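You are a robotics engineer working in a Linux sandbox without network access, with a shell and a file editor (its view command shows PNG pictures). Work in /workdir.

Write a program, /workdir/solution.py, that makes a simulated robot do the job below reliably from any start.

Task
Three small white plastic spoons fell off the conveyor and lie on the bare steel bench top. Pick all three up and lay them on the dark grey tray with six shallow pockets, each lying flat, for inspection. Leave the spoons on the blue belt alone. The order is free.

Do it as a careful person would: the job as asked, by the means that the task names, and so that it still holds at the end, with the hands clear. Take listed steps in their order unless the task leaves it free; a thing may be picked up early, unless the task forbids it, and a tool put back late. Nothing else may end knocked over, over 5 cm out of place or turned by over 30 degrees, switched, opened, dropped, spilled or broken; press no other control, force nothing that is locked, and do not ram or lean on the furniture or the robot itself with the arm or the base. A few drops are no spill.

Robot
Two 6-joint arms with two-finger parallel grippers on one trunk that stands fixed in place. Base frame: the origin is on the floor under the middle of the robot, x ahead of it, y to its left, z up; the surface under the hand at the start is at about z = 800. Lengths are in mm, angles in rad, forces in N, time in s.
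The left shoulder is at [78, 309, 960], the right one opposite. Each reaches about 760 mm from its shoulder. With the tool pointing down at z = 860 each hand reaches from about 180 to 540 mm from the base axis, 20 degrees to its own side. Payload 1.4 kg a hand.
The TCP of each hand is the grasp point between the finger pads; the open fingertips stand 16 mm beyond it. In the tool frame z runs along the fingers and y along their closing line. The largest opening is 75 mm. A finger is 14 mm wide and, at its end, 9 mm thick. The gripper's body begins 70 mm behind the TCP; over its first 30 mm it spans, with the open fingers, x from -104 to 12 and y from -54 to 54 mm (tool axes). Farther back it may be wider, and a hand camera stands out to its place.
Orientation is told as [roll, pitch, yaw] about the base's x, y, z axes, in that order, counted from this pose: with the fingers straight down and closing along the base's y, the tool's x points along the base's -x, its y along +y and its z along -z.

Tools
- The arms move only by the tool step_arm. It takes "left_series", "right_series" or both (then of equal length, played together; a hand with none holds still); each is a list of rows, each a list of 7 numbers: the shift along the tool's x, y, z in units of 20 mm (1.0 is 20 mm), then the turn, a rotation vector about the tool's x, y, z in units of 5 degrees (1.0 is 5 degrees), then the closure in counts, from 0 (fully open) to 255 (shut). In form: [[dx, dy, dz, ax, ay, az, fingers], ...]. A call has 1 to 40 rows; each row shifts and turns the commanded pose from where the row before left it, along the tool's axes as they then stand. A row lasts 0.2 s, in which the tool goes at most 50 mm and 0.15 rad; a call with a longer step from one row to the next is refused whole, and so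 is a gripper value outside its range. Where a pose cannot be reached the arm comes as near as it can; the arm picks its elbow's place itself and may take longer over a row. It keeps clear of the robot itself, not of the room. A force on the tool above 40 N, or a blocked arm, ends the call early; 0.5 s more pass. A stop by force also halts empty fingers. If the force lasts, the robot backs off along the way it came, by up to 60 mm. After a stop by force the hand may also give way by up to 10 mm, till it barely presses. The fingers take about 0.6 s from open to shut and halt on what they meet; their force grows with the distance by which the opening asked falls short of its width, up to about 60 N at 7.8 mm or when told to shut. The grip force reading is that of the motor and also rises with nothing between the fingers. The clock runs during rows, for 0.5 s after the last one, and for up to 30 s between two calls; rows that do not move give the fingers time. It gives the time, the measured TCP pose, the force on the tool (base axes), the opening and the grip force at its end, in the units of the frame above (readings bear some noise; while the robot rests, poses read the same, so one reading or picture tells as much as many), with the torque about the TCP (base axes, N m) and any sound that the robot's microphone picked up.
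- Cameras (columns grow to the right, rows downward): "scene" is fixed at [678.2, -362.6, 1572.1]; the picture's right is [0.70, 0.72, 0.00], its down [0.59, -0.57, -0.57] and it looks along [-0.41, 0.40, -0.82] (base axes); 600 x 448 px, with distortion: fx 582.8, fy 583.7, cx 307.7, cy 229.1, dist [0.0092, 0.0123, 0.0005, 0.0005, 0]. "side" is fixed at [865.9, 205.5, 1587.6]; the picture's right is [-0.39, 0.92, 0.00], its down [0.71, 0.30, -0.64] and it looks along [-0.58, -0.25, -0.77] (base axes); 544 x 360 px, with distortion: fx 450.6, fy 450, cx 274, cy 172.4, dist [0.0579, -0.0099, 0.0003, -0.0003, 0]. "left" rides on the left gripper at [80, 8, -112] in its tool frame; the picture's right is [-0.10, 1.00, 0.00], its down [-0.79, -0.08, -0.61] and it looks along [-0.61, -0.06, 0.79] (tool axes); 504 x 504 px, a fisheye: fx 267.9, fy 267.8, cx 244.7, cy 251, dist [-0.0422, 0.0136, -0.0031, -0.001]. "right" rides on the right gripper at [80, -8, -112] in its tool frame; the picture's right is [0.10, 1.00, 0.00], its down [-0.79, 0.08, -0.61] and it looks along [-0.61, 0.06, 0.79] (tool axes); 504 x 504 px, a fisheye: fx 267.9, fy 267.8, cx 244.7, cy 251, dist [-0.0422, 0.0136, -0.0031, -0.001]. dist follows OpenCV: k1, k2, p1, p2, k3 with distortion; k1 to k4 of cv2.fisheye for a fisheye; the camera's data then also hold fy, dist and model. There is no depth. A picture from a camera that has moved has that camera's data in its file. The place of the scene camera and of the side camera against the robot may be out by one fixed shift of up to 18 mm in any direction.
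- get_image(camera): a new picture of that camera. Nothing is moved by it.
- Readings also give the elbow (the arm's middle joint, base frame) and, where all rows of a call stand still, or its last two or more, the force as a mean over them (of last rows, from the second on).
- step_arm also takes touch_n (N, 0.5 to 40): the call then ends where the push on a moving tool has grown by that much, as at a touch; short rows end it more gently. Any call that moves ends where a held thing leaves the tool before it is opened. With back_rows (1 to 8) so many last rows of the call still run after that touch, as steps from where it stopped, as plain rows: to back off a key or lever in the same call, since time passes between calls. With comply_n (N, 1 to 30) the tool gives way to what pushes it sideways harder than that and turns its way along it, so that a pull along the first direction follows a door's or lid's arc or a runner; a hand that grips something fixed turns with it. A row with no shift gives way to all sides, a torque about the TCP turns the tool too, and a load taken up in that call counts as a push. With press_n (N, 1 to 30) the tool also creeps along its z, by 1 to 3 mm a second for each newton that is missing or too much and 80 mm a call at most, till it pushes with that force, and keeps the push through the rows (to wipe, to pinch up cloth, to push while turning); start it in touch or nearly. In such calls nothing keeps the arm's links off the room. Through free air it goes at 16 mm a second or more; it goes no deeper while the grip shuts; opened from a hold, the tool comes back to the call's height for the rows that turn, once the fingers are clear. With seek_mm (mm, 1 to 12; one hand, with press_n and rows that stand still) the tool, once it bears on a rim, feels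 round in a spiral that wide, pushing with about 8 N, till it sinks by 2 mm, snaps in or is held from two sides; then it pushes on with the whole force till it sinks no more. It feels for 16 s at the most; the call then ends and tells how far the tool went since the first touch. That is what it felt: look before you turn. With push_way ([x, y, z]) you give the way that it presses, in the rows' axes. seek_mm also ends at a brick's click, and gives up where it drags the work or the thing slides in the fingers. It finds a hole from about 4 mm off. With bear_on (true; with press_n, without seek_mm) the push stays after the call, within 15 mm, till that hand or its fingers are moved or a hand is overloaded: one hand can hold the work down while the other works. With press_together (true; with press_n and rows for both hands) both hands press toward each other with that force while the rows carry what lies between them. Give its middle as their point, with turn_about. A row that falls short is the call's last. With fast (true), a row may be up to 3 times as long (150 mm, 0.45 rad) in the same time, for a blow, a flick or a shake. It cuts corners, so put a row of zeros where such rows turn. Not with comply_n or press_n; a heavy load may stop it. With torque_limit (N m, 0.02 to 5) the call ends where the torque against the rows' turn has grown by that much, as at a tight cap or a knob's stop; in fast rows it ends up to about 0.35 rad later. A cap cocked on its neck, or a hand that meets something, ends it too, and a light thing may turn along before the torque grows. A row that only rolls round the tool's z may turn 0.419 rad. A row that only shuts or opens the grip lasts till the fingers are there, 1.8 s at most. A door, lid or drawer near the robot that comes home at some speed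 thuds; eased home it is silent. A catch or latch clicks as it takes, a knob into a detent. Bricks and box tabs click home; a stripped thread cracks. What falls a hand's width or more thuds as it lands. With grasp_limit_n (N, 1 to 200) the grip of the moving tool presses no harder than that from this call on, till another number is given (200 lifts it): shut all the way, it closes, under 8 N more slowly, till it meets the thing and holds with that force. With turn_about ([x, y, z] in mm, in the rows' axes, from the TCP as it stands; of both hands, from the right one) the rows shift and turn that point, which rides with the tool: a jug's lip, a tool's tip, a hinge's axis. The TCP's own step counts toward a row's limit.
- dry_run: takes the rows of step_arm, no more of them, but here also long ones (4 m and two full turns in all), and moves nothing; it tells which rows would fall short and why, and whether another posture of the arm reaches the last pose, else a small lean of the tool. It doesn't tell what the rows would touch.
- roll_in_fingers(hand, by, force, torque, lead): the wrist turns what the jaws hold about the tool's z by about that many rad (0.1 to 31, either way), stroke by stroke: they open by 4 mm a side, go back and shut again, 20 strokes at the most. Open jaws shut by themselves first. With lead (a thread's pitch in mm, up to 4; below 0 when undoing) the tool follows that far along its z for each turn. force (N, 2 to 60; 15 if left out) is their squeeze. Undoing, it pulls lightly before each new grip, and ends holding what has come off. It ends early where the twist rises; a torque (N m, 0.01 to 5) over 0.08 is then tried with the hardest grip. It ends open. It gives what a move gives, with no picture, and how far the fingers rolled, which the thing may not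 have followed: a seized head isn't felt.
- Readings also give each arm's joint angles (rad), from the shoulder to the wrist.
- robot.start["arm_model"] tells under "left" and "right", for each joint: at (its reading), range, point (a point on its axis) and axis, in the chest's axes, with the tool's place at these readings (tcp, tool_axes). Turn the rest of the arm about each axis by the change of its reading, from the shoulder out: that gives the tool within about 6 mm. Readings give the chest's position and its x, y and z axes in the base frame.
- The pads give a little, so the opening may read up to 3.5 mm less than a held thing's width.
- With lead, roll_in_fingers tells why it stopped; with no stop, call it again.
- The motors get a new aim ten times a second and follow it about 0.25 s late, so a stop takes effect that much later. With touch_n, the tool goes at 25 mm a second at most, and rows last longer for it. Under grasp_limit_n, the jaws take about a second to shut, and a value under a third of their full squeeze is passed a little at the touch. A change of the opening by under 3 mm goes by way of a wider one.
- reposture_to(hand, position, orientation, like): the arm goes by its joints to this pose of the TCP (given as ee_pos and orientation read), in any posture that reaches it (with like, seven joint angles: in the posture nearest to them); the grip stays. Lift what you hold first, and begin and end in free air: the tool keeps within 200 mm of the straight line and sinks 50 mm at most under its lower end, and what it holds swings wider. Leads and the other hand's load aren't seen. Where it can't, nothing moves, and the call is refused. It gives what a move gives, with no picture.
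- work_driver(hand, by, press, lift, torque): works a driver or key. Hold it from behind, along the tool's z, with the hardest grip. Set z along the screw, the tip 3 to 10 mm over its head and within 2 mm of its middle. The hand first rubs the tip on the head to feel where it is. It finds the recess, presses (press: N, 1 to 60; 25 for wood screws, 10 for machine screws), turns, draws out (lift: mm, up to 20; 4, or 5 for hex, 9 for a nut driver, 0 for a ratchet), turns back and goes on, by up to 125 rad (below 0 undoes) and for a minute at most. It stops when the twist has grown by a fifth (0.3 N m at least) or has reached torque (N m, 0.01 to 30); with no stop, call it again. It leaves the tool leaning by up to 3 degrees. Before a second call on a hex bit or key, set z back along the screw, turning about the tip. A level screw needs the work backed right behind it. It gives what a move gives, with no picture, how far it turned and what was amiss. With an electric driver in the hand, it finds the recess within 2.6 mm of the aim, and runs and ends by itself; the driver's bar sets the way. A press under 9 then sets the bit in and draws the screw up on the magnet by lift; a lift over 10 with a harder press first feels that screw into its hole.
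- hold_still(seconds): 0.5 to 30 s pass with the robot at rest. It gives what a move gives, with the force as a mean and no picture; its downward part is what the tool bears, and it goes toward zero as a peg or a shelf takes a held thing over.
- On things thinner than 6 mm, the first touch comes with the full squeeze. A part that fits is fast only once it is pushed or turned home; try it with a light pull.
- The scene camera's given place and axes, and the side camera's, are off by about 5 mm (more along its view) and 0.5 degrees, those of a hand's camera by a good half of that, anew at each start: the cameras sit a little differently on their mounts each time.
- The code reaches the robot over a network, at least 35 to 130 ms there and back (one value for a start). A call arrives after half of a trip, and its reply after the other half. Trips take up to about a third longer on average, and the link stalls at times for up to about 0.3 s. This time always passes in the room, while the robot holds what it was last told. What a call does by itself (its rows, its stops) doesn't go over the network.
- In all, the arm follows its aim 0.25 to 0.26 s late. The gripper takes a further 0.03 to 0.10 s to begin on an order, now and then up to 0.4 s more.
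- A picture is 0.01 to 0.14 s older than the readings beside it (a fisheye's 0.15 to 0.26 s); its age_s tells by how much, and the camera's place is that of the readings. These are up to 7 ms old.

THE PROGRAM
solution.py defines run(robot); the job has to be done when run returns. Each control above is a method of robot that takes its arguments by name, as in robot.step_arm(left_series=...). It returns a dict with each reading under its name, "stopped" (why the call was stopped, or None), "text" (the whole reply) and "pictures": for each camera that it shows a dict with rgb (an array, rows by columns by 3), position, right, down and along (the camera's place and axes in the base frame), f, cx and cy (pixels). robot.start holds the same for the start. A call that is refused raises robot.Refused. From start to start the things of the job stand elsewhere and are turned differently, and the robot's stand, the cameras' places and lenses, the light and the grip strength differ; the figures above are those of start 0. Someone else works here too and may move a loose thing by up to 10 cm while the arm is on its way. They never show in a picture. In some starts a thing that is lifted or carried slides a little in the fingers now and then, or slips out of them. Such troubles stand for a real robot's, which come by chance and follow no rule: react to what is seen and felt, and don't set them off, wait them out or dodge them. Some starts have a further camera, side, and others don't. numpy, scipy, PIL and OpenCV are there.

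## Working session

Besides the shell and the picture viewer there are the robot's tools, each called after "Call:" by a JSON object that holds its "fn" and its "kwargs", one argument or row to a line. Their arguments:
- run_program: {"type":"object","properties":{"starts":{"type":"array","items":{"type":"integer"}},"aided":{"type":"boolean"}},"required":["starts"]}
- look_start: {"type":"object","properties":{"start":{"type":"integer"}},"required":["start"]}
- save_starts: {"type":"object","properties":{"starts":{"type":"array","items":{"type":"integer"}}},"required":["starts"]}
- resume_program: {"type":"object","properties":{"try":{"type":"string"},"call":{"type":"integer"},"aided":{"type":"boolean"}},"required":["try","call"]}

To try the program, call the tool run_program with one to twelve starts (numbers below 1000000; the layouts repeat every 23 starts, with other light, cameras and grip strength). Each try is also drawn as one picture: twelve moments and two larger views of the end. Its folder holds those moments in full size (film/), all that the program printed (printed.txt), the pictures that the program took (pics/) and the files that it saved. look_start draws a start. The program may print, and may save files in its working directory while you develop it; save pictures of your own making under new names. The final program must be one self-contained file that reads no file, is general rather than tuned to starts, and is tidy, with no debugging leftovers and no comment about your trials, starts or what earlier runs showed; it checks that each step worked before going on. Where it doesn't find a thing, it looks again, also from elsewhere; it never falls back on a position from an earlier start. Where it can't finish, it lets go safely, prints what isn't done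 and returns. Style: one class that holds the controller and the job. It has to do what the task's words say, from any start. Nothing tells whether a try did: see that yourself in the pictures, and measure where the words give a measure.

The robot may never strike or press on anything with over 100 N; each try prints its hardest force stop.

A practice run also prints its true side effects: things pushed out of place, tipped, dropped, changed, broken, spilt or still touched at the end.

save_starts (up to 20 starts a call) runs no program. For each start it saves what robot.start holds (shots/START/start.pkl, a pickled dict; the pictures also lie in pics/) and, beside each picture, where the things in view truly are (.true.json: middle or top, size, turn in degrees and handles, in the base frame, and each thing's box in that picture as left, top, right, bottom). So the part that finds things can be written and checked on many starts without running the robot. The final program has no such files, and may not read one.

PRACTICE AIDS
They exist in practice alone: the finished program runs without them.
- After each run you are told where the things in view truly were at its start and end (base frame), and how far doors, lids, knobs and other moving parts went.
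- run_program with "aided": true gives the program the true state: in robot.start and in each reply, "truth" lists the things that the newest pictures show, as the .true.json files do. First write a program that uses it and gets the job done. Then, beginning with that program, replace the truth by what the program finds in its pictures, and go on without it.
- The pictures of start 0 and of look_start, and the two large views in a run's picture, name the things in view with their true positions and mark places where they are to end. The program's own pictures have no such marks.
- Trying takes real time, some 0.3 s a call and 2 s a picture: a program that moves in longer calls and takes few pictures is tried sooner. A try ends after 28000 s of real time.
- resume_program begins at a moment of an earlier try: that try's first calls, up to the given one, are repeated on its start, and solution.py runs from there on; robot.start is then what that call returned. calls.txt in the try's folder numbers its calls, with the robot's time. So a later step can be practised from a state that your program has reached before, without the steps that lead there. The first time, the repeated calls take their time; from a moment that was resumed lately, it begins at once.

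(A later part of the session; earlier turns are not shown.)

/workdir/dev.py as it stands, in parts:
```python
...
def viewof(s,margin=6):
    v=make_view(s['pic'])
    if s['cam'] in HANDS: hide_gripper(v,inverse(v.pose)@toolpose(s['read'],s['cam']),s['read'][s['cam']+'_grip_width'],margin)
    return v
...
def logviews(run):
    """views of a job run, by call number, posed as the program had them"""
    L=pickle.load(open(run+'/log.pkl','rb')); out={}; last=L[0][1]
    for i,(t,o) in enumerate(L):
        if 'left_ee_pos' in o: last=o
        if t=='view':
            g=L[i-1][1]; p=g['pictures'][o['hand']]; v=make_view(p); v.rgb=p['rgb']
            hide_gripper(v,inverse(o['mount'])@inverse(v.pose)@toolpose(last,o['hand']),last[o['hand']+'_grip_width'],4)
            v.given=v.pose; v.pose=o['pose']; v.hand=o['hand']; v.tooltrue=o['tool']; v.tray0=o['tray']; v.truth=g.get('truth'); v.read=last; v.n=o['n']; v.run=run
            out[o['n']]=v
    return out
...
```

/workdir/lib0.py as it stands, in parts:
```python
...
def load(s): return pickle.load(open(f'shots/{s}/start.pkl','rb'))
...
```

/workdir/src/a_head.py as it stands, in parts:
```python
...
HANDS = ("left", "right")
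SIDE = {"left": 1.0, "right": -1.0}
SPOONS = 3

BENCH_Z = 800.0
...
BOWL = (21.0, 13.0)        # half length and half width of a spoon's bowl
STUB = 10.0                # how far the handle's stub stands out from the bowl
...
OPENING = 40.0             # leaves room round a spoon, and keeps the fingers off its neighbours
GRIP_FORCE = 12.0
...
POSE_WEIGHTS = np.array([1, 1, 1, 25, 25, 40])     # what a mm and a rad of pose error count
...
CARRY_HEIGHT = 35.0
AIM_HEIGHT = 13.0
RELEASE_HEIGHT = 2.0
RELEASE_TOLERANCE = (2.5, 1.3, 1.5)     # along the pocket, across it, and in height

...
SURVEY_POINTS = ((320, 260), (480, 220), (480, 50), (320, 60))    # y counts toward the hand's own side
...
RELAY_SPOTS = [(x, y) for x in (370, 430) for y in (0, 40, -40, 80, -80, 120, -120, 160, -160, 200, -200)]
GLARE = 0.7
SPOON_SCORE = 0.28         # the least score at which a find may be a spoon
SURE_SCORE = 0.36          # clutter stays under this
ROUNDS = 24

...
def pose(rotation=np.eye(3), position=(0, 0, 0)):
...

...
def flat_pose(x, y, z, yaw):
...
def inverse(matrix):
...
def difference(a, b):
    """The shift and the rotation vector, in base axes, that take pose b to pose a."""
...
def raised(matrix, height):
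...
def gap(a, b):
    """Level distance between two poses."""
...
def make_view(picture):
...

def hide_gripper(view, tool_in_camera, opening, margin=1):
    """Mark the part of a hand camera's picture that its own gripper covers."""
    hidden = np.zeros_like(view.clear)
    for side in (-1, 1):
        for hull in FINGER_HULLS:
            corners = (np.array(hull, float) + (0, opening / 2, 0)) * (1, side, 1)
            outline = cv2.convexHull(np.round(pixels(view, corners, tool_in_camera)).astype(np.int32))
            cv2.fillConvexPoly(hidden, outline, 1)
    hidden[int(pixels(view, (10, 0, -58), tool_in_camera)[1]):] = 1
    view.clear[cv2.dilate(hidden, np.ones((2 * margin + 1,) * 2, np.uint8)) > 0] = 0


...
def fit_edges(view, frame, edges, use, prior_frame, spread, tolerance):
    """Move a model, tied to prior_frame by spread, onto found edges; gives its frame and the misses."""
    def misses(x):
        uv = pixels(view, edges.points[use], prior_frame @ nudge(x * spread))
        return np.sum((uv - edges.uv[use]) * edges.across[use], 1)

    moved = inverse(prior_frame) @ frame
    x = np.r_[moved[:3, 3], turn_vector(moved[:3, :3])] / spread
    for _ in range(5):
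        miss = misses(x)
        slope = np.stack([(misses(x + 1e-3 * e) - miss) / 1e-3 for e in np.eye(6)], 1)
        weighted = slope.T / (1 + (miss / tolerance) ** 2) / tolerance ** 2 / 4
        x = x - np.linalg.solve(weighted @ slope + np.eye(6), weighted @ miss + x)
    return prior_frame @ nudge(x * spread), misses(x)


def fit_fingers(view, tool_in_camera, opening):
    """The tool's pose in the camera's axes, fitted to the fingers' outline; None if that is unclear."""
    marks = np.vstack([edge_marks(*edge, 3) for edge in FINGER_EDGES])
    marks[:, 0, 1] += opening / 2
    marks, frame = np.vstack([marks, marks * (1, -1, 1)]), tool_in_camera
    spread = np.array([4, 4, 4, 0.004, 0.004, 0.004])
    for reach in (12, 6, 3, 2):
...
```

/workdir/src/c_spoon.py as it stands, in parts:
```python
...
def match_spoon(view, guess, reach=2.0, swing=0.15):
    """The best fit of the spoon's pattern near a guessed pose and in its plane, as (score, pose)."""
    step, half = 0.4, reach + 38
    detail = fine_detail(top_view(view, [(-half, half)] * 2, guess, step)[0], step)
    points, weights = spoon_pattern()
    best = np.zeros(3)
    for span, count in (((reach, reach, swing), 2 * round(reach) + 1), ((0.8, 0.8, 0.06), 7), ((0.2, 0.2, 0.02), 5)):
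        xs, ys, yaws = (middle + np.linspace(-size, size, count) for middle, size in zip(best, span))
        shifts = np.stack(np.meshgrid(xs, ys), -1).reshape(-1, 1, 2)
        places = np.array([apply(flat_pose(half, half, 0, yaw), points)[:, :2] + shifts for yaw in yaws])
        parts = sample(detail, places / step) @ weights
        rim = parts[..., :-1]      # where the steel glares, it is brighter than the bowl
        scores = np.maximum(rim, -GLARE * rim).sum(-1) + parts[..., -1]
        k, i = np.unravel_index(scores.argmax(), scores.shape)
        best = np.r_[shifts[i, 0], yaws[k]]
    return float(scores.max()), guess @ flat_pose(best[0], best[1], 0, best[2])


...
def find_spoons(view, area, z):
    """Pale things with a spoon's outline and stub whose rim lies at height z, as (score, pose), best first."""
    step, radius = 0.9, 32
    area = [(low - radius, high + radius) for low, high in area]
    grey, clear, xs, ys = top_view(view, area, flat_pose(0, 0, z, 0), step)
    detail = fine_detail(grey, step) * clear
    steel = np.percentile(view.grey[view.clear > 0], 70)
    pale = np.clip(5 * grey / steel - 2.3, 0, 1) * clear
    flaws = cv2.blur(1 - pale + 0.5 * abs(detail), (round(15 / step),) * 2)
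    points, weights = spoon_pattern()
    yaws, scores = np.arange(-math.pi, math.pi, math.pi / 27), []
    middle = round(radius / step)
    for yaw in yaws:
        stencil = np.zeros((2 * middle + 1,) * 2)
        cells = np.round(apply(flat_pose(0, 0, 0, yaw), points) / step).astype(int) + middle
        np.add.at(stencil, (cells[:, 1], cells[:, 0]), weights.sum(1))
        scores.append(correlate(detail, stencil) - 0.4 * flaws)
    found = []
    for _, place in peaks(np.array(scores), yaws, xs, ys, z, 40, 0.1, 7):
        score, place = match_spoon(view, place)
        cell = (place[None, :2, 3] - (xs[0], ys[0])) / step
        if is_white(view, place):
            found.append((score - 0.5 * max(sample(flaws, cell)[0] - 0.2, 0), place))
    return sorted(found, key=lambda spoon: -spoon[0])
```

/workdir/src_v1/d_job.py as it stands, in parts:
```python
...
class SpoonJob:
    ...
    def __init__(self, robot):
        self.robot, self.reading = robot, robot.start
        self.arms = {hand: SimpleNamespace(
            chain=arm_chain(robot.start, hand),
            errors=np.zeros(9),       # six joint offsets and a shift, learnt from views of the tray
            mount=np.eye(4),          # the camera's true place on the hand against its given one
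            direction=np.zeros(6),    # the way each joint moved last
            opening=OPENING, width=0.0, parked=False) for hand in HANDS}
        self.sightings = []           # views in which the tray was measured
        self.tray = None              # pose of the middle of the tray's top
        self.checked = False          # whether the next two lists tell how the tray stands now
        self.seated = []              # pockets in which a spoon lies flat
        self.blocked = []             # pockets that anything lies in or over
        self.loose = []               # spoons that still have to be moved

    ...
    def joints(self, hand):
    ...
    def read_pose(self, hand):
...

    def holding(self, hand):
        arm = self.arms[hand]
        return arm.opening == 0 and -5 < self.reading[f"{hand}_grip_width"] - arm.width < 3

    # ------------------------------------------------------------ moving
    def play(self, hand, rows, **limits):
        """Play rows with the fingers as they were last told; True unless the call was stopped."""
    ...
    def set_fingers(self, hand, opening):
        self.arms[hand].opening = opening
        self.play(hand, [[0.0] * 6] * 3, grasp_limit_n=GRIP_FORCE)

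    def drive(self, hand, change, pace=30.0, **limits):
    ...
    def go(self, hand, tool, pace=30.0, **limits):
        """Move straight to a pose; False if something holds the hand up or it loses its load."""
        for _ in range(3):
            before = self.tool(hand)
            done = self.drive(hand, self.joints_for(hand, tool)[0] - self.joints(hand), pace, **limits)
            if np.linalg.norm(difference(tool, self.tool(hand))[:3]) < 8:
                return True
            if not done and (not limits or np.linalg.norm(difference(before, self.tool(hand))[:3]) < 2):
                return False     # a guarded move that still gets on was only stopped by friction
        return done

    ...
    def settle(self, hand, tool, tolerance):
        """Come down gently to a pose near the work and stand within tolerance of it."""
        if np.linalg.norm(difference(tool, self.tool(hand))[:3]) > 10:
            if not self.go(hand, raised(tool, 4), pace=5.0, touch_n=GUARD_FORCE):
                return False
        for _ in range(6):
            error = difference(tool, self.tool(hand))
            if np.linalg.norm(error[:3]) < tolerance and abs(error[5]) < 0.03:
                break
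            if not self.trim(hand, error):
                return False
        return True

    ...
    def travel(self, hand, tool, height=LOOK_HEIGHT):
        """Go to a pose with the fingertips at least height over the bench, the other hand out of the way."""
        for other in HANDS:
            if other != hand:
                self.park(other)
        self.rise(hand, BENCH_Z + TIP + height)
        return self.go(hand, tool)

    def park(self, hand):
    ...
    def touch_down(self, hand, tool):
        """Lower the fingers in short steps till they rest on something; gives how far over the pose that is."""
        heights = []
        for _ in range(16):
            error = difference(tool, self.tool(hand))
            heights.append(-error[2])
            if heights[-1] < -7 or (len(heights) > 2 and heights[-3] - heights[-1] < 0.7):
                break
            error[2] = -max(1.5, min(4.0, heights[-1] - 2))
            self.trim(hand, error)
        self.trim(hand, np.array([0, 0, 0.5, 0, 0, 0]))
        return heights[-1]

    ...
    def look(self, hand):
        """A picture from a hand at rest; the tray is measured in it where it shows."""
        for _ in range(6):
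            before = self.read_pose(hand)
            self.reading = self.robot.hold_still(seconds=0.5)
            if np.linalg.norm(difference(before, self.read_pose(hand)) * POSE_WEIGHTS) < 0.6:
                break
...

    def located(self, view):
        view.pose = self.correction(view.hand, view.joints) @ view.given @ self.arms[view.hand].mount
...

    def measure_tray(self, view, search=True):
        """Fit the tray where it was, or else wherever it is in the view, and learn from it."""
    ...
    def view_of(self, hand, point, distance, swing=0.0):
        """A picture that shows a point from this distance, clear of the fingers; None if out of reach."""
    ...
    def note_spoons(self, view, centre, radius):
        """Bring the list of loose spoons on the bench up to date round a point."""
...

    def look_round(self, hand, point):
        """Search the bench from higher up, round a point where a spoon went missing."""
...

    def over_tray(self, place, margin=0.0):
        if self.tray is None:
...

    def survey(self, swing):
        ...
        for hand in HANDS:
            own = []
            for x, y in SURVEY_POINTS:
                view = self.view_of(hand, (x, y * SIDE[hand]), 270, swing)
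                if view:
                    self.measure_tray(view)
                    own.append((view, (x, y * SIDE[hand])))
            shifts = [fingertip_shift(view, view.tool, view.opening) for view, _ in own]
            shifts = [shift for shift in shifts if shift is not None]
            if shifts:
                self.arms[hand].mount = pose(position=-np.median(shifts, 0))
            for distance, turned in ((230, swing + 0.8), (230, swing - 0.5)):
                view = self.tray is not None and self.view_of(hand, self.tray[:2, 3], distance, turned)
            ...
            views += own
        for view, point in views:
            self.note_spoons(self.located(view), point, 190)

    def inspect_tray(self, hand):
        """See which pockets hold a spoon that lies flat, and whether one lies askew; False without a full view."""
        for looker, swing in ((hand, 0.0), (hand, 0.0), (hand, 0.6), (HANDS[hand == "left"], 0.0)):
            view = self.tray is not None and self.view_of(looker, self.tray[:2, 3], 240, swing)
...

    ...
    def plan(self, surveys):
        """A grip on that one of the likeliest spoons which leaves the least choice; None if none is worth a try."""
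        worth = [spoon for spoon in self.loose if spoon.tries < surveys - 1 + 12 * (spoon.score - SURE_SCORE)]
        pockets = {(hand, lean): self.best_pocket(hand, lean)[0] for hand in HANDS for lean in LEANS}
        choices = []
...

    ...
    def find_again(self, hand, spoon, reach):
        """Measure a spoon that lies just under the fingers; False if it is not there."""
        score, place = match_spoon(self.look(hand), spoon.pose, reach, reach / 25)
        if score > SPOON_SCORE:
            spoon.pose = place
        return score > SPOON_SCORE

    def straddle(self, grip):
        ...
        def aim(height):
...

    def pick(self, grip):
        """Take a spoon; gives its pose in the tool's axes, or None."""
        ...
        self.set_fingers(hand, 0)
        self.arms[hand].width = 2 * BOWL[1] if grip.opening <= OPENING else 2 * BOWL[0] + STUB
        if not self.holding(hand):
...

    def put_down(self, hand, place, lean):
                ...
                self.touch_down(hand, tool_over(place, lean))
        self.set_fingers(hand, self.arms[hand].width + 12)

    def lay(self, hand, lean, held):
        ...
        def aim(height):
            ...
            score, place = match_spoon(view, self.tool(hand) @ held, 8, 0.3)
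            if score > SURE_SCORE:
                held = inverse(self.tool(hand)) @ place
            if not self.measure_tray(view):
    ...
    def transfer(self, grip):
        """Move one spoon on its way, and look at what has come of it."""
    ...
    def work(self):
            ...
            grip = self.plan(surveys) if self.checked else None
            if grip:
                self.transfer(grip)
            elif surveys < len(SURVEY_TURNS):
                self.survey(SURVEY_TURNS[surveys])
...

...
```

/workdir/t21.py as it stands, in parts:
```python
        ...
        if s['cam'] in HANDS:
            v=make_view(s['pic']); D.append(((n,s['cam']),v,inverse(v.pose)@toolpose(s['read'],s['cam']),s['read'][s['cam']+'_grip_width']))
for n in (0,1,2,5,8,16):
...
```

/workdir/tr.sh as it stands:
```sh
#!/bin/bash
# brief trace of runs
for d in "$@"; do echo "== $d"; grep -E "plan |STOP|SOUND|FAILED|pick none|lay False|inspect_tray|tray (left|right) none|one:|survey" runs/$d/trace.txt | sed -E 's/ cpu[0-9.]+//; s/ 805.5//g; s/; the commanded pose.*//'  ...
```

View /workdir/v/a.png

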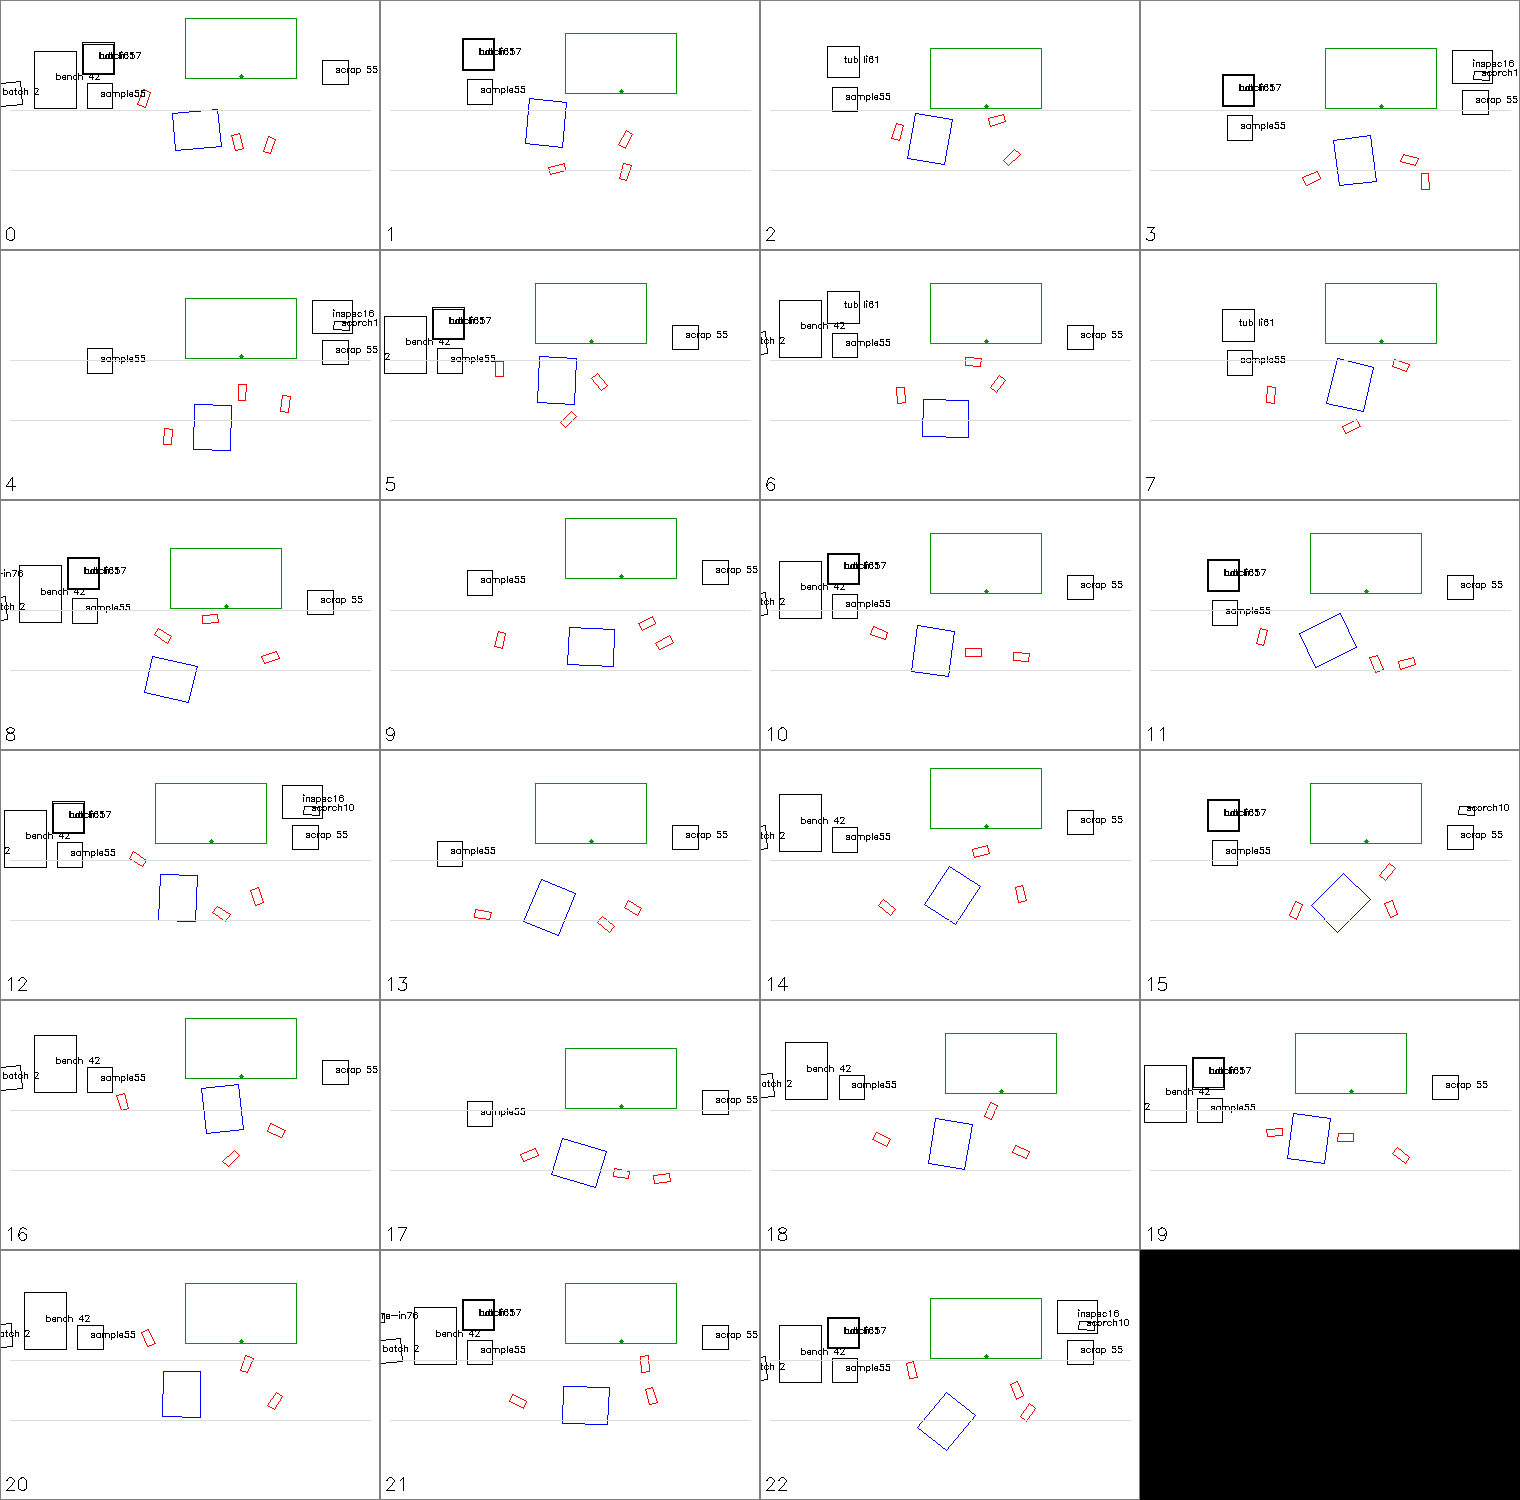

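```bash
cd /workdir && python - <<'EOF'
def sub(path, pairs):
    s=open(path).read()
    for a,b in pairs:
        assert s.count(a)==1,(path,a,s.count(a))
        s=s.replace(a,b)
    open(path,'w').write(s)
def between(path,a,b):
    s=open(path).read(); return s[s.index(a):s.index(b,s.index(a))]
sub('src/a_head.py',[
('AIM_HEIGHT = 13.0','AIM_HEIGHT = 15.0'),('RELEASE_HEIGHT = 2.0','RELEASE_HEIGHT = 3.5'),
('RELEASE_TOLERANCE = (2.5, 1.3, 1.5)','RELEASE_TOLERANCE = (2.5, 1.3, 2.0)'),
('GLARE = 0.7\nSPOON_SCORE = 0.28 ','SPOON_SCORE = 0.30 '),('SURE_SCORE = 0.36 ','SURE_SCORE = 0.42 '),('ROUNDS = 24','ROUNDS = 30'),
])
sub('src/c_spoon.py',[('-GLARE * rim','-0.7 * rim'),
('''    return sorted(found, key=lambda spoon: -spoon[0])''','''    found.sort(key=lambda spoon: -spoon[0])
    stubs = [place @ flat_pose(-BOWL[0] - STUB / 2, 0, 0, 0) for _, place in found]
    return [spoon for i, spoon in enumerate(found) if all(gap(stubs[i], better) > STUB for better in stubs[:i])]''')])
D='src/d_job.py'
sub(D,[
('''            mount=np.eye(4),          # the camera's true place on the hand against its given one
''','''            mount=np.eye(4),          # the camera's true place on the hand against its given one,
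            shifts=[],                # and the single measurements of it
'''),
('''        self.play(hand, [[0.0] * 6] * 3, grasp_limit_n=GRIP_FORCE)
''','''        for _ in range(4):
            before = self.width(hand)
            self.play(hand, [[0.0] * 6] * 3, grasp_limit_n=GRIP_FORCE)
            if abs(self.width(hand) - opening) < 1.5 or abs(self.width(hand) - before) < 0.5:
                break
'''),
('''    def holding(self, hand):
        arm = self.arms[hand]
        return arm.opening == 0 and -5 < self.reading[f"{hand}_grip_width"] - arm.width < 3
''','''    def width(self, hand):
        return self.reading[f"{hand}_grip_width"]

    def holding(self, hand):
        arm = self.arms[hand]
        return arm.opening == 0 and -5 < self.width(hand) - arm.span < 3
'''),
('opening=OPENING, width=0.0, parked=False','opening=OPENING, span=0.0, parked=False'),
('self.arms[hand].width = 2 * BOWL[1]','self.arms[hand].span = 2 * BOWL[1]'),
('''lean))
        self.set_fingers(hand, self.arms[hand].width + 12)''','''lean))
        self.set_fingers(hand, self.arms[hand].span + 12)'''),
('''                self.set_fingers(hand, self.arms[hand].width + 12)''','''                self.set_fingers(hand, self.arms[hand].span + 12)'''),
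('if np.linalg.norm(error[:3]) < tolerance and','if np.linalg.norm(error[:3] * (1, 1, 0.7)) < tolerance and'),
('if heights[-1] < -7 or','if heights[-1] < -9 or'),
('''        for _ in range(16):
            error = difference(tool''','''        for _ in range(20):
            error = difference(tool'''),
(between(D,'        """A picture from a hand at rest','    def located'),'''        """A picture from a hand at rest.  The first ones also tell where the camera sits against the fingers."""
        for _ in range(6):
            before = self.read_pose(hand)
            self.reading = self.robot.hold_still(seconds=0.5)
            if np.linalg.norm(difference(before, self.read_pose(hand)) * POSE_WEIGHTS) < 0.6:
                break
        arm, view = self.arms[hand], make_view(self.robot.get_image(camera=hand)["pictures"][hand])
        view.hand, view.joints, view.given = hand, self.joints(hand), view.pose
        tool = inverse(view.given) @ self.read_pose(hand)
        if len(arm.shifts) < 7 and arm.opening == OPENING:
            fitted = fit_fingers(view, tool, self.width(hand))
            if fitted is not None:
                arm.shifts.append((tool - fitted)[:3, 3])
                arm.mount = pose(position=np.median(arm.shifts, 0))
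        hide_gripper(view, inverse(arm.mount) @ tool, self.width(hand))
        return self.located(view)

'''),
(between(D,'    def look_round','    def over_tray'),'''    def look_round(self, hand, point, distance=280):
        """Search the bench round a point, with this hand or else with the other."""
        view = self.view_of(hand, point, distance) or self.view_of(OTHER[hand], point, distance)
        if view:
            self.note_spoons(view, point, 0.6 * distance)

'''),
(between(D,'            own = []\n','        for view, point in views'),'''            for x, y in SURVEY_POINTS:
                view = self.view_of(hand, (x, y * SIDE[hand]), 270, swing)
                if view:
                    self.measure_tray(view)
                    views.append((view, (x, y * SIDE[hand])))
            for turned in (swing + 0.8, swing - 0.5):
                view = self.tray is not None and self.view_of(hand, self.tray[:2, 3], 230, turned)
                if view:
                    self.measure_tray(view)
'''),
('(HANDS[hand == "left"], 0.0)','(OTHER[hand], 0.0)'),
('''        for other in HANDS:
            if other != hand:
                self.park(other)
''','''        self.park(OTHER[hand])
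'''),
('''        worth = [spoon for spoon in self.loose if spoon.tries < surveys - 1 + 12 * (spoon.score - SURE_SCORE)]
''','''        least = SURE_SCORE - 0.02 * (surveys - 1)
        worth = [spoon for spoon in self.loose if spoon.score > least and spoon.tries < 3 + 2 * surveys]
'''),
('''        if score > SPOON_SCORE:
            spoon.pose = place
        return score > SPOON_SCORE
''','''        if score > CLOSE_SCORE:
            spoon.pose = place
        return score > CLOSE_SCORE
'''),
(between(D,'''        for _ in range(3):
            if not (self.settle(hand, aim(AIM''','    def pick'),'''        for _ in range(5):
            if not (self.settle(hand, aim(AIM_HEIGHT), 1.5) and self.find_again(hand, spoon, 9)):
                return False
            if gap(aim(0), self.tool(hand)) < 3.5:
                height = self.touch_down(hand, aim(0))
                if not spoon.on_tray:      # the touch tells the bench's height better than the joints do
                    spoon.pose = raised(spoon.pose, height)
                if abs(spoon.pose[2, 3] - planned[2, 3]) > 9 or not self.find_again(hand, spoon, 7):
                    return False
                if gap(aim(0), self.tool(hand)) < 3.5:
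                    return True
        return False

'''),
('if score > SURE_SCORE:\n                held','if score > SURE_SCORE:\n                held'),
('''            if grip:
                self.transfer(grip)
''','''            clues = [spoon for spoon in self.loose if not spoon.tries and not spoon.on_tray]
            if grip:
                self.transfer(grip)
            elif self.checked and clues:
                clue = max(clues, key=lambda spoon: spoon.score)
                clue.tries += 1
                self.look_round(HANDS[int(clue.pose[1, 3] < 0)], clue.pose[:2, 3], 225)
'''),
])
sub('src/a_head.py',[('SIDE = {"left": 1.0, "right": -1.0}\n','SIDE = {"left": 1.0, "right": -1.0}\nOTHER = {"left": "right", "right": "left"}\n'),
('SURE_SCORE = 0.42 ','CLOSE_SCORE = 0.38         # the least that a spoon scores from close by\nSURE_SCORE = 0.42 '),
('def hide_gripper(view, tool_in_camera, opening, margin=1):','def hide_gripper(view, tool_in_camera, opening):'),
('np.ones((2 * margin + 1,) * 2, np.uint8)','np.ones((9, 9), np.uint8)')])
sub('dev.py',[(",s['read'][s['cam']+'_grip_width'],margin)",",s['read'][s['cam']+'_grip_width'])"),("last[o['hand']+'_grip_width'],4)","last[o['hand']+'_grip_width'])")])
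EOF
./build.sh
```

```text
1114 solution.py
```

Call:
{"fn": "run_program", "kwargs": {
  "starts": [0,8,16,5,3,6],
  "aided": true
}}

```text
start 0: the program ran to its end; ended at 244 s after 189 calls; force stops 0; side effects: none; picture: runs/009_start0/film.png
truly, at the start (base frame, mm): plastic spoon middle [538.0, 152.0, 803.0], turned -21.0 degrees; sample tray middle [432.0, -23.0, 805.0], turned -85.0 degrees; plastic spoon middle [382.0, -265.0, 803.0], turned 163.0 degrees; plastic spoon middle [392.0, -158.0, 803.0], turned 15.0 degrees; tare key middle [533.0, 407.0, 836.0], slid to -0.0 (shut 0.0, open 2.0); sample cup middle [546.0, 300.0, 828.0], turned -90.0 degrees; bench scale middle [601.0, 450.0, 821.0], turned -90.0 degrees; batch card middle [551.0, 625.0, 801.0], turned -86.0 degrees; catch tray middle [704.0, -171.0, 825.0], turned -90.0 degrees; tub lid middle [671.0, 305.0, 856.0], turned -90.0 degrees; scrap cup middle [625.0, -485.0, 828.0], turned -90.0 degrees; batch tub middle [671.0, 305.0, 829.0], turned -90.0 degrees
truly, at the end (base frame, mm): plastic spoon middle [422.0, 10.0, 808.0], turned -86.0 degrees; sample tray middle [426.0, -25.0, 805.0], turned -86.0 degrees; plastic spoon middle [385.0, 10.0, 808.0], turned -90.0 degrees; plastic spoon middle [390.0, -62.0, 808.0], turned 96.0 degrees; tare key middle [533.0, 407.0, 836.0], slid to -0.0 (shut 0.0, open 2.0); sample cup middle [546.0, 300.0, 828.0], turned -90.0 degrees; bench scale middle [601.0, 450.0, 821.0], turned -90.0 degrees; scrap cup middle [625.0, -485.0, 828.0], turned -90.0 degrees
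truly, parts that move: tare key slides from 0 (shut) to 2 (open) mm: -0 at the start, -0 to -0 on the way, -0 at the end; encoder arm turns from 0 (shut) to 100 (open) degrees: -0 at the start, -0 to -0 on the way, -0 at the end; measuring wheel turns from 0 (shut) to 360 (open) degrees: -0 at the start, -0 to -0 on the way, -0 at the end; start button slides from 0 (shut) to 4 (open) mm: -0 at the start, -0 to -0 on the way, -0 at the end; speed dial turns from 0 (shut) to 120 (open) degrees: 0 at the start, 0 to 0 on the way, 0 at the end; stop button slides from 0 (shut) to 4 (open) mm: -0 at the start, -0 to -0 on the way, -0 at the end
Done: all three spoons lie flat in pockets of the tray.

start 8: the program ran to its end; ended at 339 s after 283 calls; force stops 0; side effects: none; picture: runs/009_start8/film.png
truly, at the start (base frame, mm): plastic spoon middle [414.0, 90.0, 803.0], turned -123.0 degrees; sample tray middle [269.0, 64.0, 805.0], turned 77.0 degrees; plastic spoon middle [470.0, -67.0, 803.0], turned 92.0 degrees; plastic spoon middle [341.0, -268.0, 803.0], turned 109.0 degrees; tare key middle [484.0, 457.0, 836.0], slid to -0.0 (shut 0.0, open 2.0); sample cup middle [497.0, 350.0, 828.0], turned -90.0 degrees; bench scale middle [552.0, 500.0, 821.0], turned -90.0 degrees; catch tray middle [604.0, -121.0, 825.0], turned -90.0 degrees; batch card middle [502.0, 675.0, 801.0], turned -86.0 degrees; tub lid middle [622.0, 355.0, 856.0], turned -90.0 degrees; batch tub middle [622.0, 355.0, 829.0], turned -90.0 degrees; scrap cup middle [525.0, -435.0, 828.0], turned -90.0 degrees; measuring wheel middle [665.0, 44.0, 932.0], turned to -0.0 degrees (shut 0.0, open 360.0); plastic spoon middle [717.0, -109.0, 903.0], turned -125.0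 degrees; encoder arm middle [681.0, 81.0, 929.0], turned to -0.0 degrees (shut 0.0, open 100.0); pre-inked stamp middle [612.0, 700.0, 838.0], turned -90.0 degrees
truly, at the end (base frame, mm): plastic spoon middle [224.0, 60.0, 808.0], turned -106.0 degrees; sample tray middle [269.0, 89.0, 805.0], turned 76.0 degrees; plastic spoon middle [261.0, 54.0, 808.0], turned 77.0 degrees; plastic spoon middle [298.0, 43.0, 808.0], turned 75.0 degrees; sample cup middle [497.0, 350.0, 828.0], turned -90.0 degrees; tare key middle [484.0, 457.0, 836.0], slid to -0.0 (shut 0.0, open 2.0); scrap cup middle [525.0, -435.0, 828.0], turned -90.0 degrees; start button middle [522.0, -555.0, 874.0], slid to -0.0 (shut 0.0, open 4.0); bench scale middle [552.0, 500.0, 821.0], turned -90.0 degrees; tub lid middle [622.0, 355.0, 856.0], turned -90.0 degrees; batch tub middle [622.0, 355.0, 829.0], turned -90.0 degrees; stop button middle [522.0, -625.0, 874.0], slid to -0.0 (shut 0.0, open 4.0); speed dial middle [595.0, -555.0, 883.0], turned to 0.0 degrees (shut 0.0, open 120.0); scorched spoon middle [614.0, -456.0, 807.0], turned 86.0 degrees; inspection dish middle [645.0, -425.0, 808.0], turned -90.0 degrees
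truly, parts that move: tare key slides from 0 (shut) to 2 (open) mm: -0 at the start, -0 to -0 on the way, -0 at the end; measuring wheel turns from 0 (shut) to 360 (open) degrees: -0 at the start, -0 to -0 on the way, -0 at the end; encoder arm turns from 0 (shut) to 100 (open) degrees: -0 at the start, -0 to -0 on the way, -0 at the end; start button slides from 0 (shut) to 4 (open) mm: -0 at the start, -0 to -0 on the way, -0 at the end; stop button slides from 0 (shut) to 4 (open) mm: -0 at the start, -0 to -0 on the way, -0 at the end; speed dial turns from 0 (shut) to 120 (open) degrees: 0 at the start, 0 to 0 on the way, 0 at the end
Done: all three spoons lie flat in pockets of the tray.

start 16: the program ran to its end; ended at 248 s after 185 calls; force stops 0; side effects: none; picture: runs/009_start16/film.png
truly, at the start (base frame, mm): plastic spoon middle [527.0, 224.0, 803.0], turned 16.0 degrees; sample tray middle [503.0, -108.0, 805.0], turned 6.0 degrees; plastic spoon middle [431.0, -288.0, 803.0], turned -114.0 degrees; plastic spoon middle [338.0, -137.0, 803.0], turned 134.0 degrees; tare key middle [587.0, 407.0, 836.0], slid to -0.0 (shut 0.0, open 2.0); sample cup middle [600.0, 300.0, 828.0], turned -90.0 degrees; bench scale middle [655.0, 450.0, 821.0], turned -90.0 degrees; batch card middle [605.0, 625.0, 801.0], turned -86.0 degrees; scrap cup middle [625.0, -485.0, 828.0], turned -90.0 degrees; catch tray middle [704.0, -171.0, 825.0], turned -90.0 degrees
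truly, at the end (base frame, mm): plastic spoon middle [465.0, -68.0, 808.0], turned 8.0 degrees; sample tray middle [502.0, -104.0, 805.0], turned 5.0 degrees; plastic spoon middle [470.0, -148.0, 808.0], turned -175.0 degrees; plastic spoon middle [467.0, -107.0, 808.0], turned -175.0 degrees; tare key middle [587.0, 407.0, 836.0], slid to -0.0 (shut 0.0, open 2.0); sample cup middle [600.0, 300.0, 828.0], turned -90.0 degrees; scrap cup middle [625.0, -485.0, 828.0], turned -90.0 degrees
truly, parts that move: tare key slides from 0 (shut) to 2 (open) mm: -0 at the start, -0 to -0 on the way, -0 at the end; encoder arm turns from 0 (shut) to 100 (open) degrees: -0 at the start, -0 to -0 on the way, -0 at the end; measuring wheel turns from 0 (shut) to 360 (open) degrees: -0 at the start, -0 to -0 on the way, -0 at the end; start button slides from 0 (shut) to 4 (open) mm: -0 at the start, -0 to -0 on the way, -0 at the end; speed dial turns from 0 (shut) to 120 (open) degrees: 0 at the start, 0 to 0 on the way, 0 at the end; stop button slides from 0 (shut) to 4 (open) mm: -0 at the start, -0 to -0 on the way, -0 at the end
Done: all three spoons lie flat in pockets of the tray.

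start 5: the program ran to its end; ended at 194 s after 147 calls; force stops 0; side effects: none; picture: runs/009_start5/film.png
truly, at the start (base frame, mm): plastic spoon middle [470.0, 235.0, 803.0], turned 178.0 degrees; sample tray middle [431.0, 44.0, 805.0], turned 177.0 degrees; plastic spoon middle [301.0, 5.0, 803.0], turned 135.0 degrees; plastic spoon middle [428.0, -97.0, 803.0], turned 40.0 degrees; tare key middle [483.0, 507.0, 836.0], slid to -0.0 (shut 0.0, open 2.0); sample cup middle [496.0, 400.0, 828.0], turned -90.0 degrees; bench scale middle [551.0, 550.0, 821.0], turned -90.0 degrees; batch card middle [501.0, 725.0, 801.0], turned -86.0 degrees; catch tray middle [654.0, -71.0, 825.0], turned -90.0 degrees; tub lid middle [621.0, 405.0, 856.0], turned -90.0 degrees; scrap cup middle [575.0, -385.0, 828.0], turned -90.0 degrees; batch tub middle [621.0, 405.0, 829.0], turned -90.0 degrees
truly, at the end (base frame, mm): plastic spoon middle [397.0, 85.0, 808.0], turned 177.0 degrees; sample tray middle [431.0, 44.0, 805.0], turned 177.0 degrees; plastic spoon middle [394.0, 45.0, 808.0], turned 177.0 degrees; plastic spoon middle [391.0, 6.0, 808.0], turned -4.0 degrees; sample cup middle [496.0, 400.0, 828.0], turned -90.0 degrees; tare key middle [483.0, 507.0, 836.0], slid to -0.0 (shut 0.0, open 2.0); scrap cup middle [575.0, -385.0, 828.0], turned -90.0 degrees; start button middle [572.0, -505.0, 874.0], slid to -0.0 (shut 0.0, open 4.0); tub lid middle [621.0, 405.0, 856.0], turned -90.0 degrees; bench scale middle [551.0, 550.0, 821.0], turned -90.0 degrees; batch tub middle [621.0, 405.0, 829.0], turned -90.0 degrees; stop button middle [572.0, -575.0, 874.0], slid to -0.0 (shut 0.0, open 4.0); speed dial middle [645.0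, -505.0, 883.0], turned to 0.0 degrees (shut 0.0, open 120.0)
truly, parts that move: tare key slides from 0 (shut) to 2 (open) mm: -0 at the start, -0 to -0 on the way, -0 at the end; start button slides from 0 (shut) to 4 (open) mm: -0 at the start, -0 to -0 on the way, -0 at the end; stop button slides from 0 (shut) to 4 (open) mm: -0 at the start, -0 to -0 on the way, -0 at the end; speed dial turns from 0 (shut) to 120 (open) degrees: 0 at the start, 0 to 0 on the way, 0 at the end; measuring wheel turns from 0 (shut) to 360 (open) degrees: -0 at the start, -0 to -0 on the way, -0 at the end; encoder arm turns from 0 (shut) to 100 (open) degrees: -0 at the start, -0 to -0 on the way, -0 at the end; direction switch turns from 0 (shut) to 60 (open) degrees: 0 at the start, 0 to 0 on the way, 0 at the end; main switch turns from 0 (shut) to 90 (open) degrees: 90 at the start, 90 to 90 on the way, 90 at the end
Done: all three spoons lie flat in pockets of the tray.

start 3: the program ran to its end; ended at 200 s after 156 calls; force stops 0; side effects: none; picture: runs/009_start3/film.png
truly, at the start (base frame, mm): plastic spoon middle [272.0, 61.0, 803.0], turned -67.0 degrees; sample tray middle [331.0, -84.0, 805.0], turned -173.0 degrees; plastic spoon middle [333.0, -265.0, 803.0], turned -106.0 degrees; plastic spoon middle [262.0, -317.0, 803.0], turned 1.0 degrees; scrap cup middle [525.0, -485.0, 828.0], turned -90.0 degrees; catch tray middle [604.0, -171.0, 825.0], turned -90.0 degrees; start button middle [522.0, -605.0, 874.0], slid to -0.0 (shut 0.0, open 4.0); sample cup middle [440.0, 300.0, 828.0], turned -90.0 degrees; scorched spoon middle [614.0, -506.0, 807.0], turned 86.0 degrees; measuring wheel middle [665.0, -6.0, 932.0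], turned to -0.0 degrees (shut 0.0, open 360.0); inspection dish middle [645.0, -475.0, 808.0], turned -90.0 degrees; encoder arm middle [681.0, 31.0, 929.0], turned to -0.0 degrees (shut 0.0, open 100.0); speed dial middle [595.0, -605.0, 883.0], turned to 0.0 degrees (shut 0.0, open 120.0); stop button middle [522.0, -675.0, 874.0], slid to -0.0 (shut 0.0, open 4.0); tub lid middle [565.0, 305.0, 856.0], turned -90.0 degrees; batch tub middle [565.0, 305.0, 829.0], turned -90.0 degrees
truly, at the end (base frame, mm): plastic spoon middle [359.0, -29.0, 808.0], turned 13.0 degrees; sample tray middle [328.0, -74.0, 805.0], turned -172.0 degrees; plastic spoon middle [368.0, -106.0, 808.0], turned -176.0 degrees; plastic spoon middle [365.0, -69.0, 808.0], turned 13.0 degrees; tare key middle [427.0, 407.0, 836.0], slid to -0.0 (shut 0.0, open 2.0); sample cup middle [440.0, 300.0, 828.0], turned -90.0 degrees; bench scale middle [495.0, 450.0, 821.0], turned -90.0 degrees; tub lid middle [565.0, 305.0, 856.0], turned -90.0 degrees; scrap cup middle [525.0, -485.0, 828.0], turned -90.0 degrees; batch tub middle [565.0, 305.0, 829.0], turned -90.0 degrees; start button middle [522.0, -605.0, 874.0], slid to -0.0 (shut 0.0, open 4.0); batch card middle [445.0, 625.0, 801.0], turned -86.0 degrees; catch tray middle [604.0, -171.0, 825.0], turned -90.0 degrees; scorched spoon middle [614.0, -506.0, 807.0], turned 86.0 degrees; speed dial middle [595.0, -605.0, 883.0], turned to 0.0 degrees (shut 0.0, open 120.0); stop button middle [522.0, -675.0, 874.0], slid to -0.0 (shut 0.0, open 4.0)
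truly, parts that move: start button slides from 0 (shut) to 4 (open) mm: -0 at the start, -0 to -0 on the way, -0 at the end; measuring wheel turns from 0 (shut) to 360 (open) degrees: -0 at the start, -0 to -0 on the way, -0 at the end; encoder arm turns from 0 (shut) to 100 (open) degrees: -0 at the start, -0 to -0 on the way, -0 at the end; speed dial turns from 0 (shut) to 120 (open) degrees: 0 at the start, 0 to 0 on the way, 0 at the end; stop button slides from 0 (shut) to 4 (open) mm: -0 at the start, -0 to -0 on the way, -0 at the end; tare key slides from 0 (shut) to 2 (open) mm: -0 at the start, -0 to -0 on the way, -0 at the end
Done: all three spoons lie flat in pockets of the tray.

start 6: the program ran to its end; ended at 217 s after 154 calls; force stops 0; side effects: none; picture: runs/009_start6/film.png
truly, at the start (base frame, mm): plastic spoon middle [382.0, 164.0, 803.0], turned -175.0 degrees; sample tray middle [305.0, 14.0, 805.0], turned 89.0 degrees; plastic spoon middle [493.0, -77.0, 803.0], turned -93.0 degrees; plastic spoon middle [421.0, -160.0, 803.0], turned 141.0 degrees; tare key middle [536.0, 457.0, 836.0], slid to -0.0 (shut 0.0, open 2.0); sample cup middle [549.0, 350.0, 828.0], turned -90.0 degrees; bench scale middle [604.0, 500.0, 821.0], turned -90.0 degrees; catch tray middle [654.0, -121.0, 825.0], turned -90.0 degrees; batch card middle [554.0, 675.0, 801.0], turned -86.0 degrees; scrap cup middle [575.0, -435.0, 828.0], turned -90.0 degrees; measuring wheel middle [715.0, 44.0, 932.0], turned to -0.0 degrees (shut 0.0, open 360.0); tub lid middle [674.0, 355.0, 856.0], turned -90.0 degrees
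truly, at the end (base frame, mm): plastic spoon middle [271.0, -19.0, 808.0], turned 91.0 degrees; sample tray middle [309.0, 15.0, 805.0], turned 90.0 degrees; plastic spoon middle [271.0, 52.0, 808.0], turned -89.0 degrees; plastic spoon middle [310.0, 54.0, 808.0], turned -99.0 degrees; sample cup middle [549.0, 350.0, 828.0], turned -90.0 degrees; tare key middle [536.0, 457.0, 836.0], slid to -0.0 (shut 0.0, open 2.0); scrap cup middle [575.0, -435.0, 828.0], turned -90.0 degrees; start button middle [572.0, -555.0, 874.0], slid to -0.0 (shut 0.0, open 4.0); bench scale middle [604.0, 500.0, 821.0], turned -90.0 degrees; tub lid middle [674.0, 355.0, 856.0], turned -90.0 degrees
truly, parts that move: tare key slides from 0 (shut) to 2 (open) mm: -0 at the start, -0 to -0 on the way, -0 at the end; measuring wheel turns from 0 (shut) to 360 (open) degrees: -0 at the start, -0 to -0 on the way, -0 at the end; start button slides from 0 (shut) to 4 (open) mm: -0 at the start, -0 to -0 on the way, -0 at the end; encoder arm turns from 0 (shut) to 100 (open) degrees: -0 at the start, -0 to -0 on the way, -0 at the end; speed dial turns from 0 (shut) to 120 (open) degrees: 0 at the start, 0 to 0 on the way, 0 at the end; stop button slides from 0 (shut) to 4 (open) mm: -0 at the start, -0 to -0 on the way, -0 at the end
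Done: all three spoons lie flat in pockets of the tray.
```

```bash
cd /workdir && cat > trayhist.py <<'EOF'
import pickle,sys,glob
for r in sys.argv[1:]:
  for run in sorted(glob.glob('runs/'+r)):
    L=pickle.load(open(run+'/log.pkl','rb')); n=-1; last=None; out=[]; ln=0
    for t,o in L:
        if t=='view': continue
        n+=1
        for x in o.get('truth') or []:
            if x['name']=='sample tray' and t in('start','get_image'):
                s=(*x['centre'][:2],x['yaw'])
                if s!=last: out.append('%d-%d:%s'%(ln,n,tuple(int(a) for a in s))); last=s
                ln=n
    print(run,*out)
EOF
python trayhist.py '009*'; W=150 ./tr.sh 009_start8 009_start3; grep -h touch_down runs/009*/trace.txt | awk '{printf "%s ",$6}'
```

```text
runs/009_start0 0-0:(432, -23, -85) 122-127:(425, -25, -86) 183-188:(426, -25, -86)
runs/009_start16 0-0:(503, -108, 6) 76-83:(503, -107, 5) 143-148:(502, -104, 5)
runs/009_start3 0-0:(331, -84, -173) 74-79:(330, -80, -172) 150-155:(328, -74, -172)
runs/009_start5 0-0:(431, 44, 177)
runs/009_start6 0-0:(305, 14, 89) 147-153:(309, 15, 90)
runs/009_start8 0-0:(269, 64, 77) 70-75:(262, 65, 76) 116-124:(262, 66, 76) 124-132:(261, 69, 77) 140-148:(265, 79, 77) 148-153:(265, 80, 77) 162-168:(266, 81, 77) 168-176:(269, 89, 76)
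== 009_start8
[7-7 t8] measure_tray left none
[10-10 t14] measure_tray left none
[27-27 t36] measure_tray right none
[0-39 t52] survey (407.4 85.5 -124)0.79/0 (581.6 396.6 136)0.31/0 (463.2 -64.9 92)0.62/0 (180.5 -6.3 173)0.36/0 (328.3 -266.0 108)0.72/0
[39-42 t67] inspect_tray True seated [] blocked [] (407.4 85.5 -124)0.79/0 (581.6 396.6 136)0.31/0 (463.2 -64.9 92)0.62/0 (180.5 -6.3 173)0.36/0 (328.
[42-42 t67] plan left (407.4 85.5 -124) turned -0 lean 0 open 40 cost 0.38
[71-75 t109] inspect_tray True seated [2] blocked [2] (581.6 396.6 136)0.31/0 (463.2 -64.9 92)0.62/0 (180.5 -6.3 173)0.36/0 (328.3 -266.0 108)0.72/0
[75-75 t109] plan right (328.3 -266.0 108) turned 180 lean 0 open 40 cost 0.20
[75-79 t119] pick none
[83-83 t125] plan right (296.1 -205.4 114) turned 180 lean 0 open 40 cost 0.25
[103-176 t212] lay False
[195-198 t238] inspect_tray True seated [2] blocked [2] (581.6 396.6 136)0.31/0 (462.1 -63.9 90)0.73/0 (192.5 13.6 -98)0.36/0 (376.8 0.3 -179)0.46/0
[198-198 t238] plan right (462.1 -63.9 90) turned -0 lean 0 open 40 cost 0.33
[232-236 t282] inspect_tray True seated [2, 1] blocked [2, 1] (581.6 396.6 136)0.31/0 (192.5 13.6 -98)0.36/0 (376.8 0.3 -179)0.46/0 (520.0 -23.8 98)0.
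[236-236 t282] plan left (376.8 0.3 -179) turned 180 lean 0 open 40 cost 0.19
[278-282 t335] inspect_tray True seated [1, 2, 0] blocked [1, 2, 0] (581.6 396.6 136)0.31/0 (192.5 13.6 -98)0.36/0 (520.0 -23.8 98)0.31/0
Done: all three spoons lie flat in pockets of the tray.
== 009_start3
[7-7 t8] measure_tray left none
[0-42 t52] survey (267.7 58.0 -68)0.71/0 (460.6 416.6 -35)0.30/0 (318.5 -273.4 -107)0.63/0 (252.0 -319.7 0)0.57/0
[42-45 t67] inspect_tray True seated [] blocked [] (267.7 58.0 -68)0.71/0 (460.6 416.6 -35)0.30/0 (318.5 -273.4 -107)0.63/0 (252.0 -319.7 0)0.57/0
[45-45 t67] plan right (318.5 -273.4 -107) turned 180 lean 0 open 40 cost 0.18
[75-79 t107] inspect_tray True seated [2] blocked [2] (267.7 58.0 -68)0.71/0 (460.6 416.6 -35)0.30/0 (251.7 -319.1 0)0.62/0
[79-79 t107] plan left (267.7 58.0 -68) turned -0 lean 0 open 40 cost 0.13
[116-120 t156] inspect_tray True seated [0, 2] blocked [0, 2] (460.6 416.6 -35)0.30/0 (251.7 -319.1 0)0.62/0
[120-120 t156] plan right (251.7 -319.1 0) turned -0 lean 0 open 40 cost 0.03
[151-155 t196] inspect_tray True seated [2, 1, 0] blocked [2, 1, 0] (460.6 416.6 -35)0.30/0
Done: all three spoons lie flat in pockets of the tray.
2.6 1.8 3.8 -0.1 -0.5 2.0 0.4 0.6 2.6 1.4 3.3 0.2 0.8 3.1 1.2 -1.6 0.4 3.9 -0.9 -0.1 -2.0 4.0 0.3 
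```

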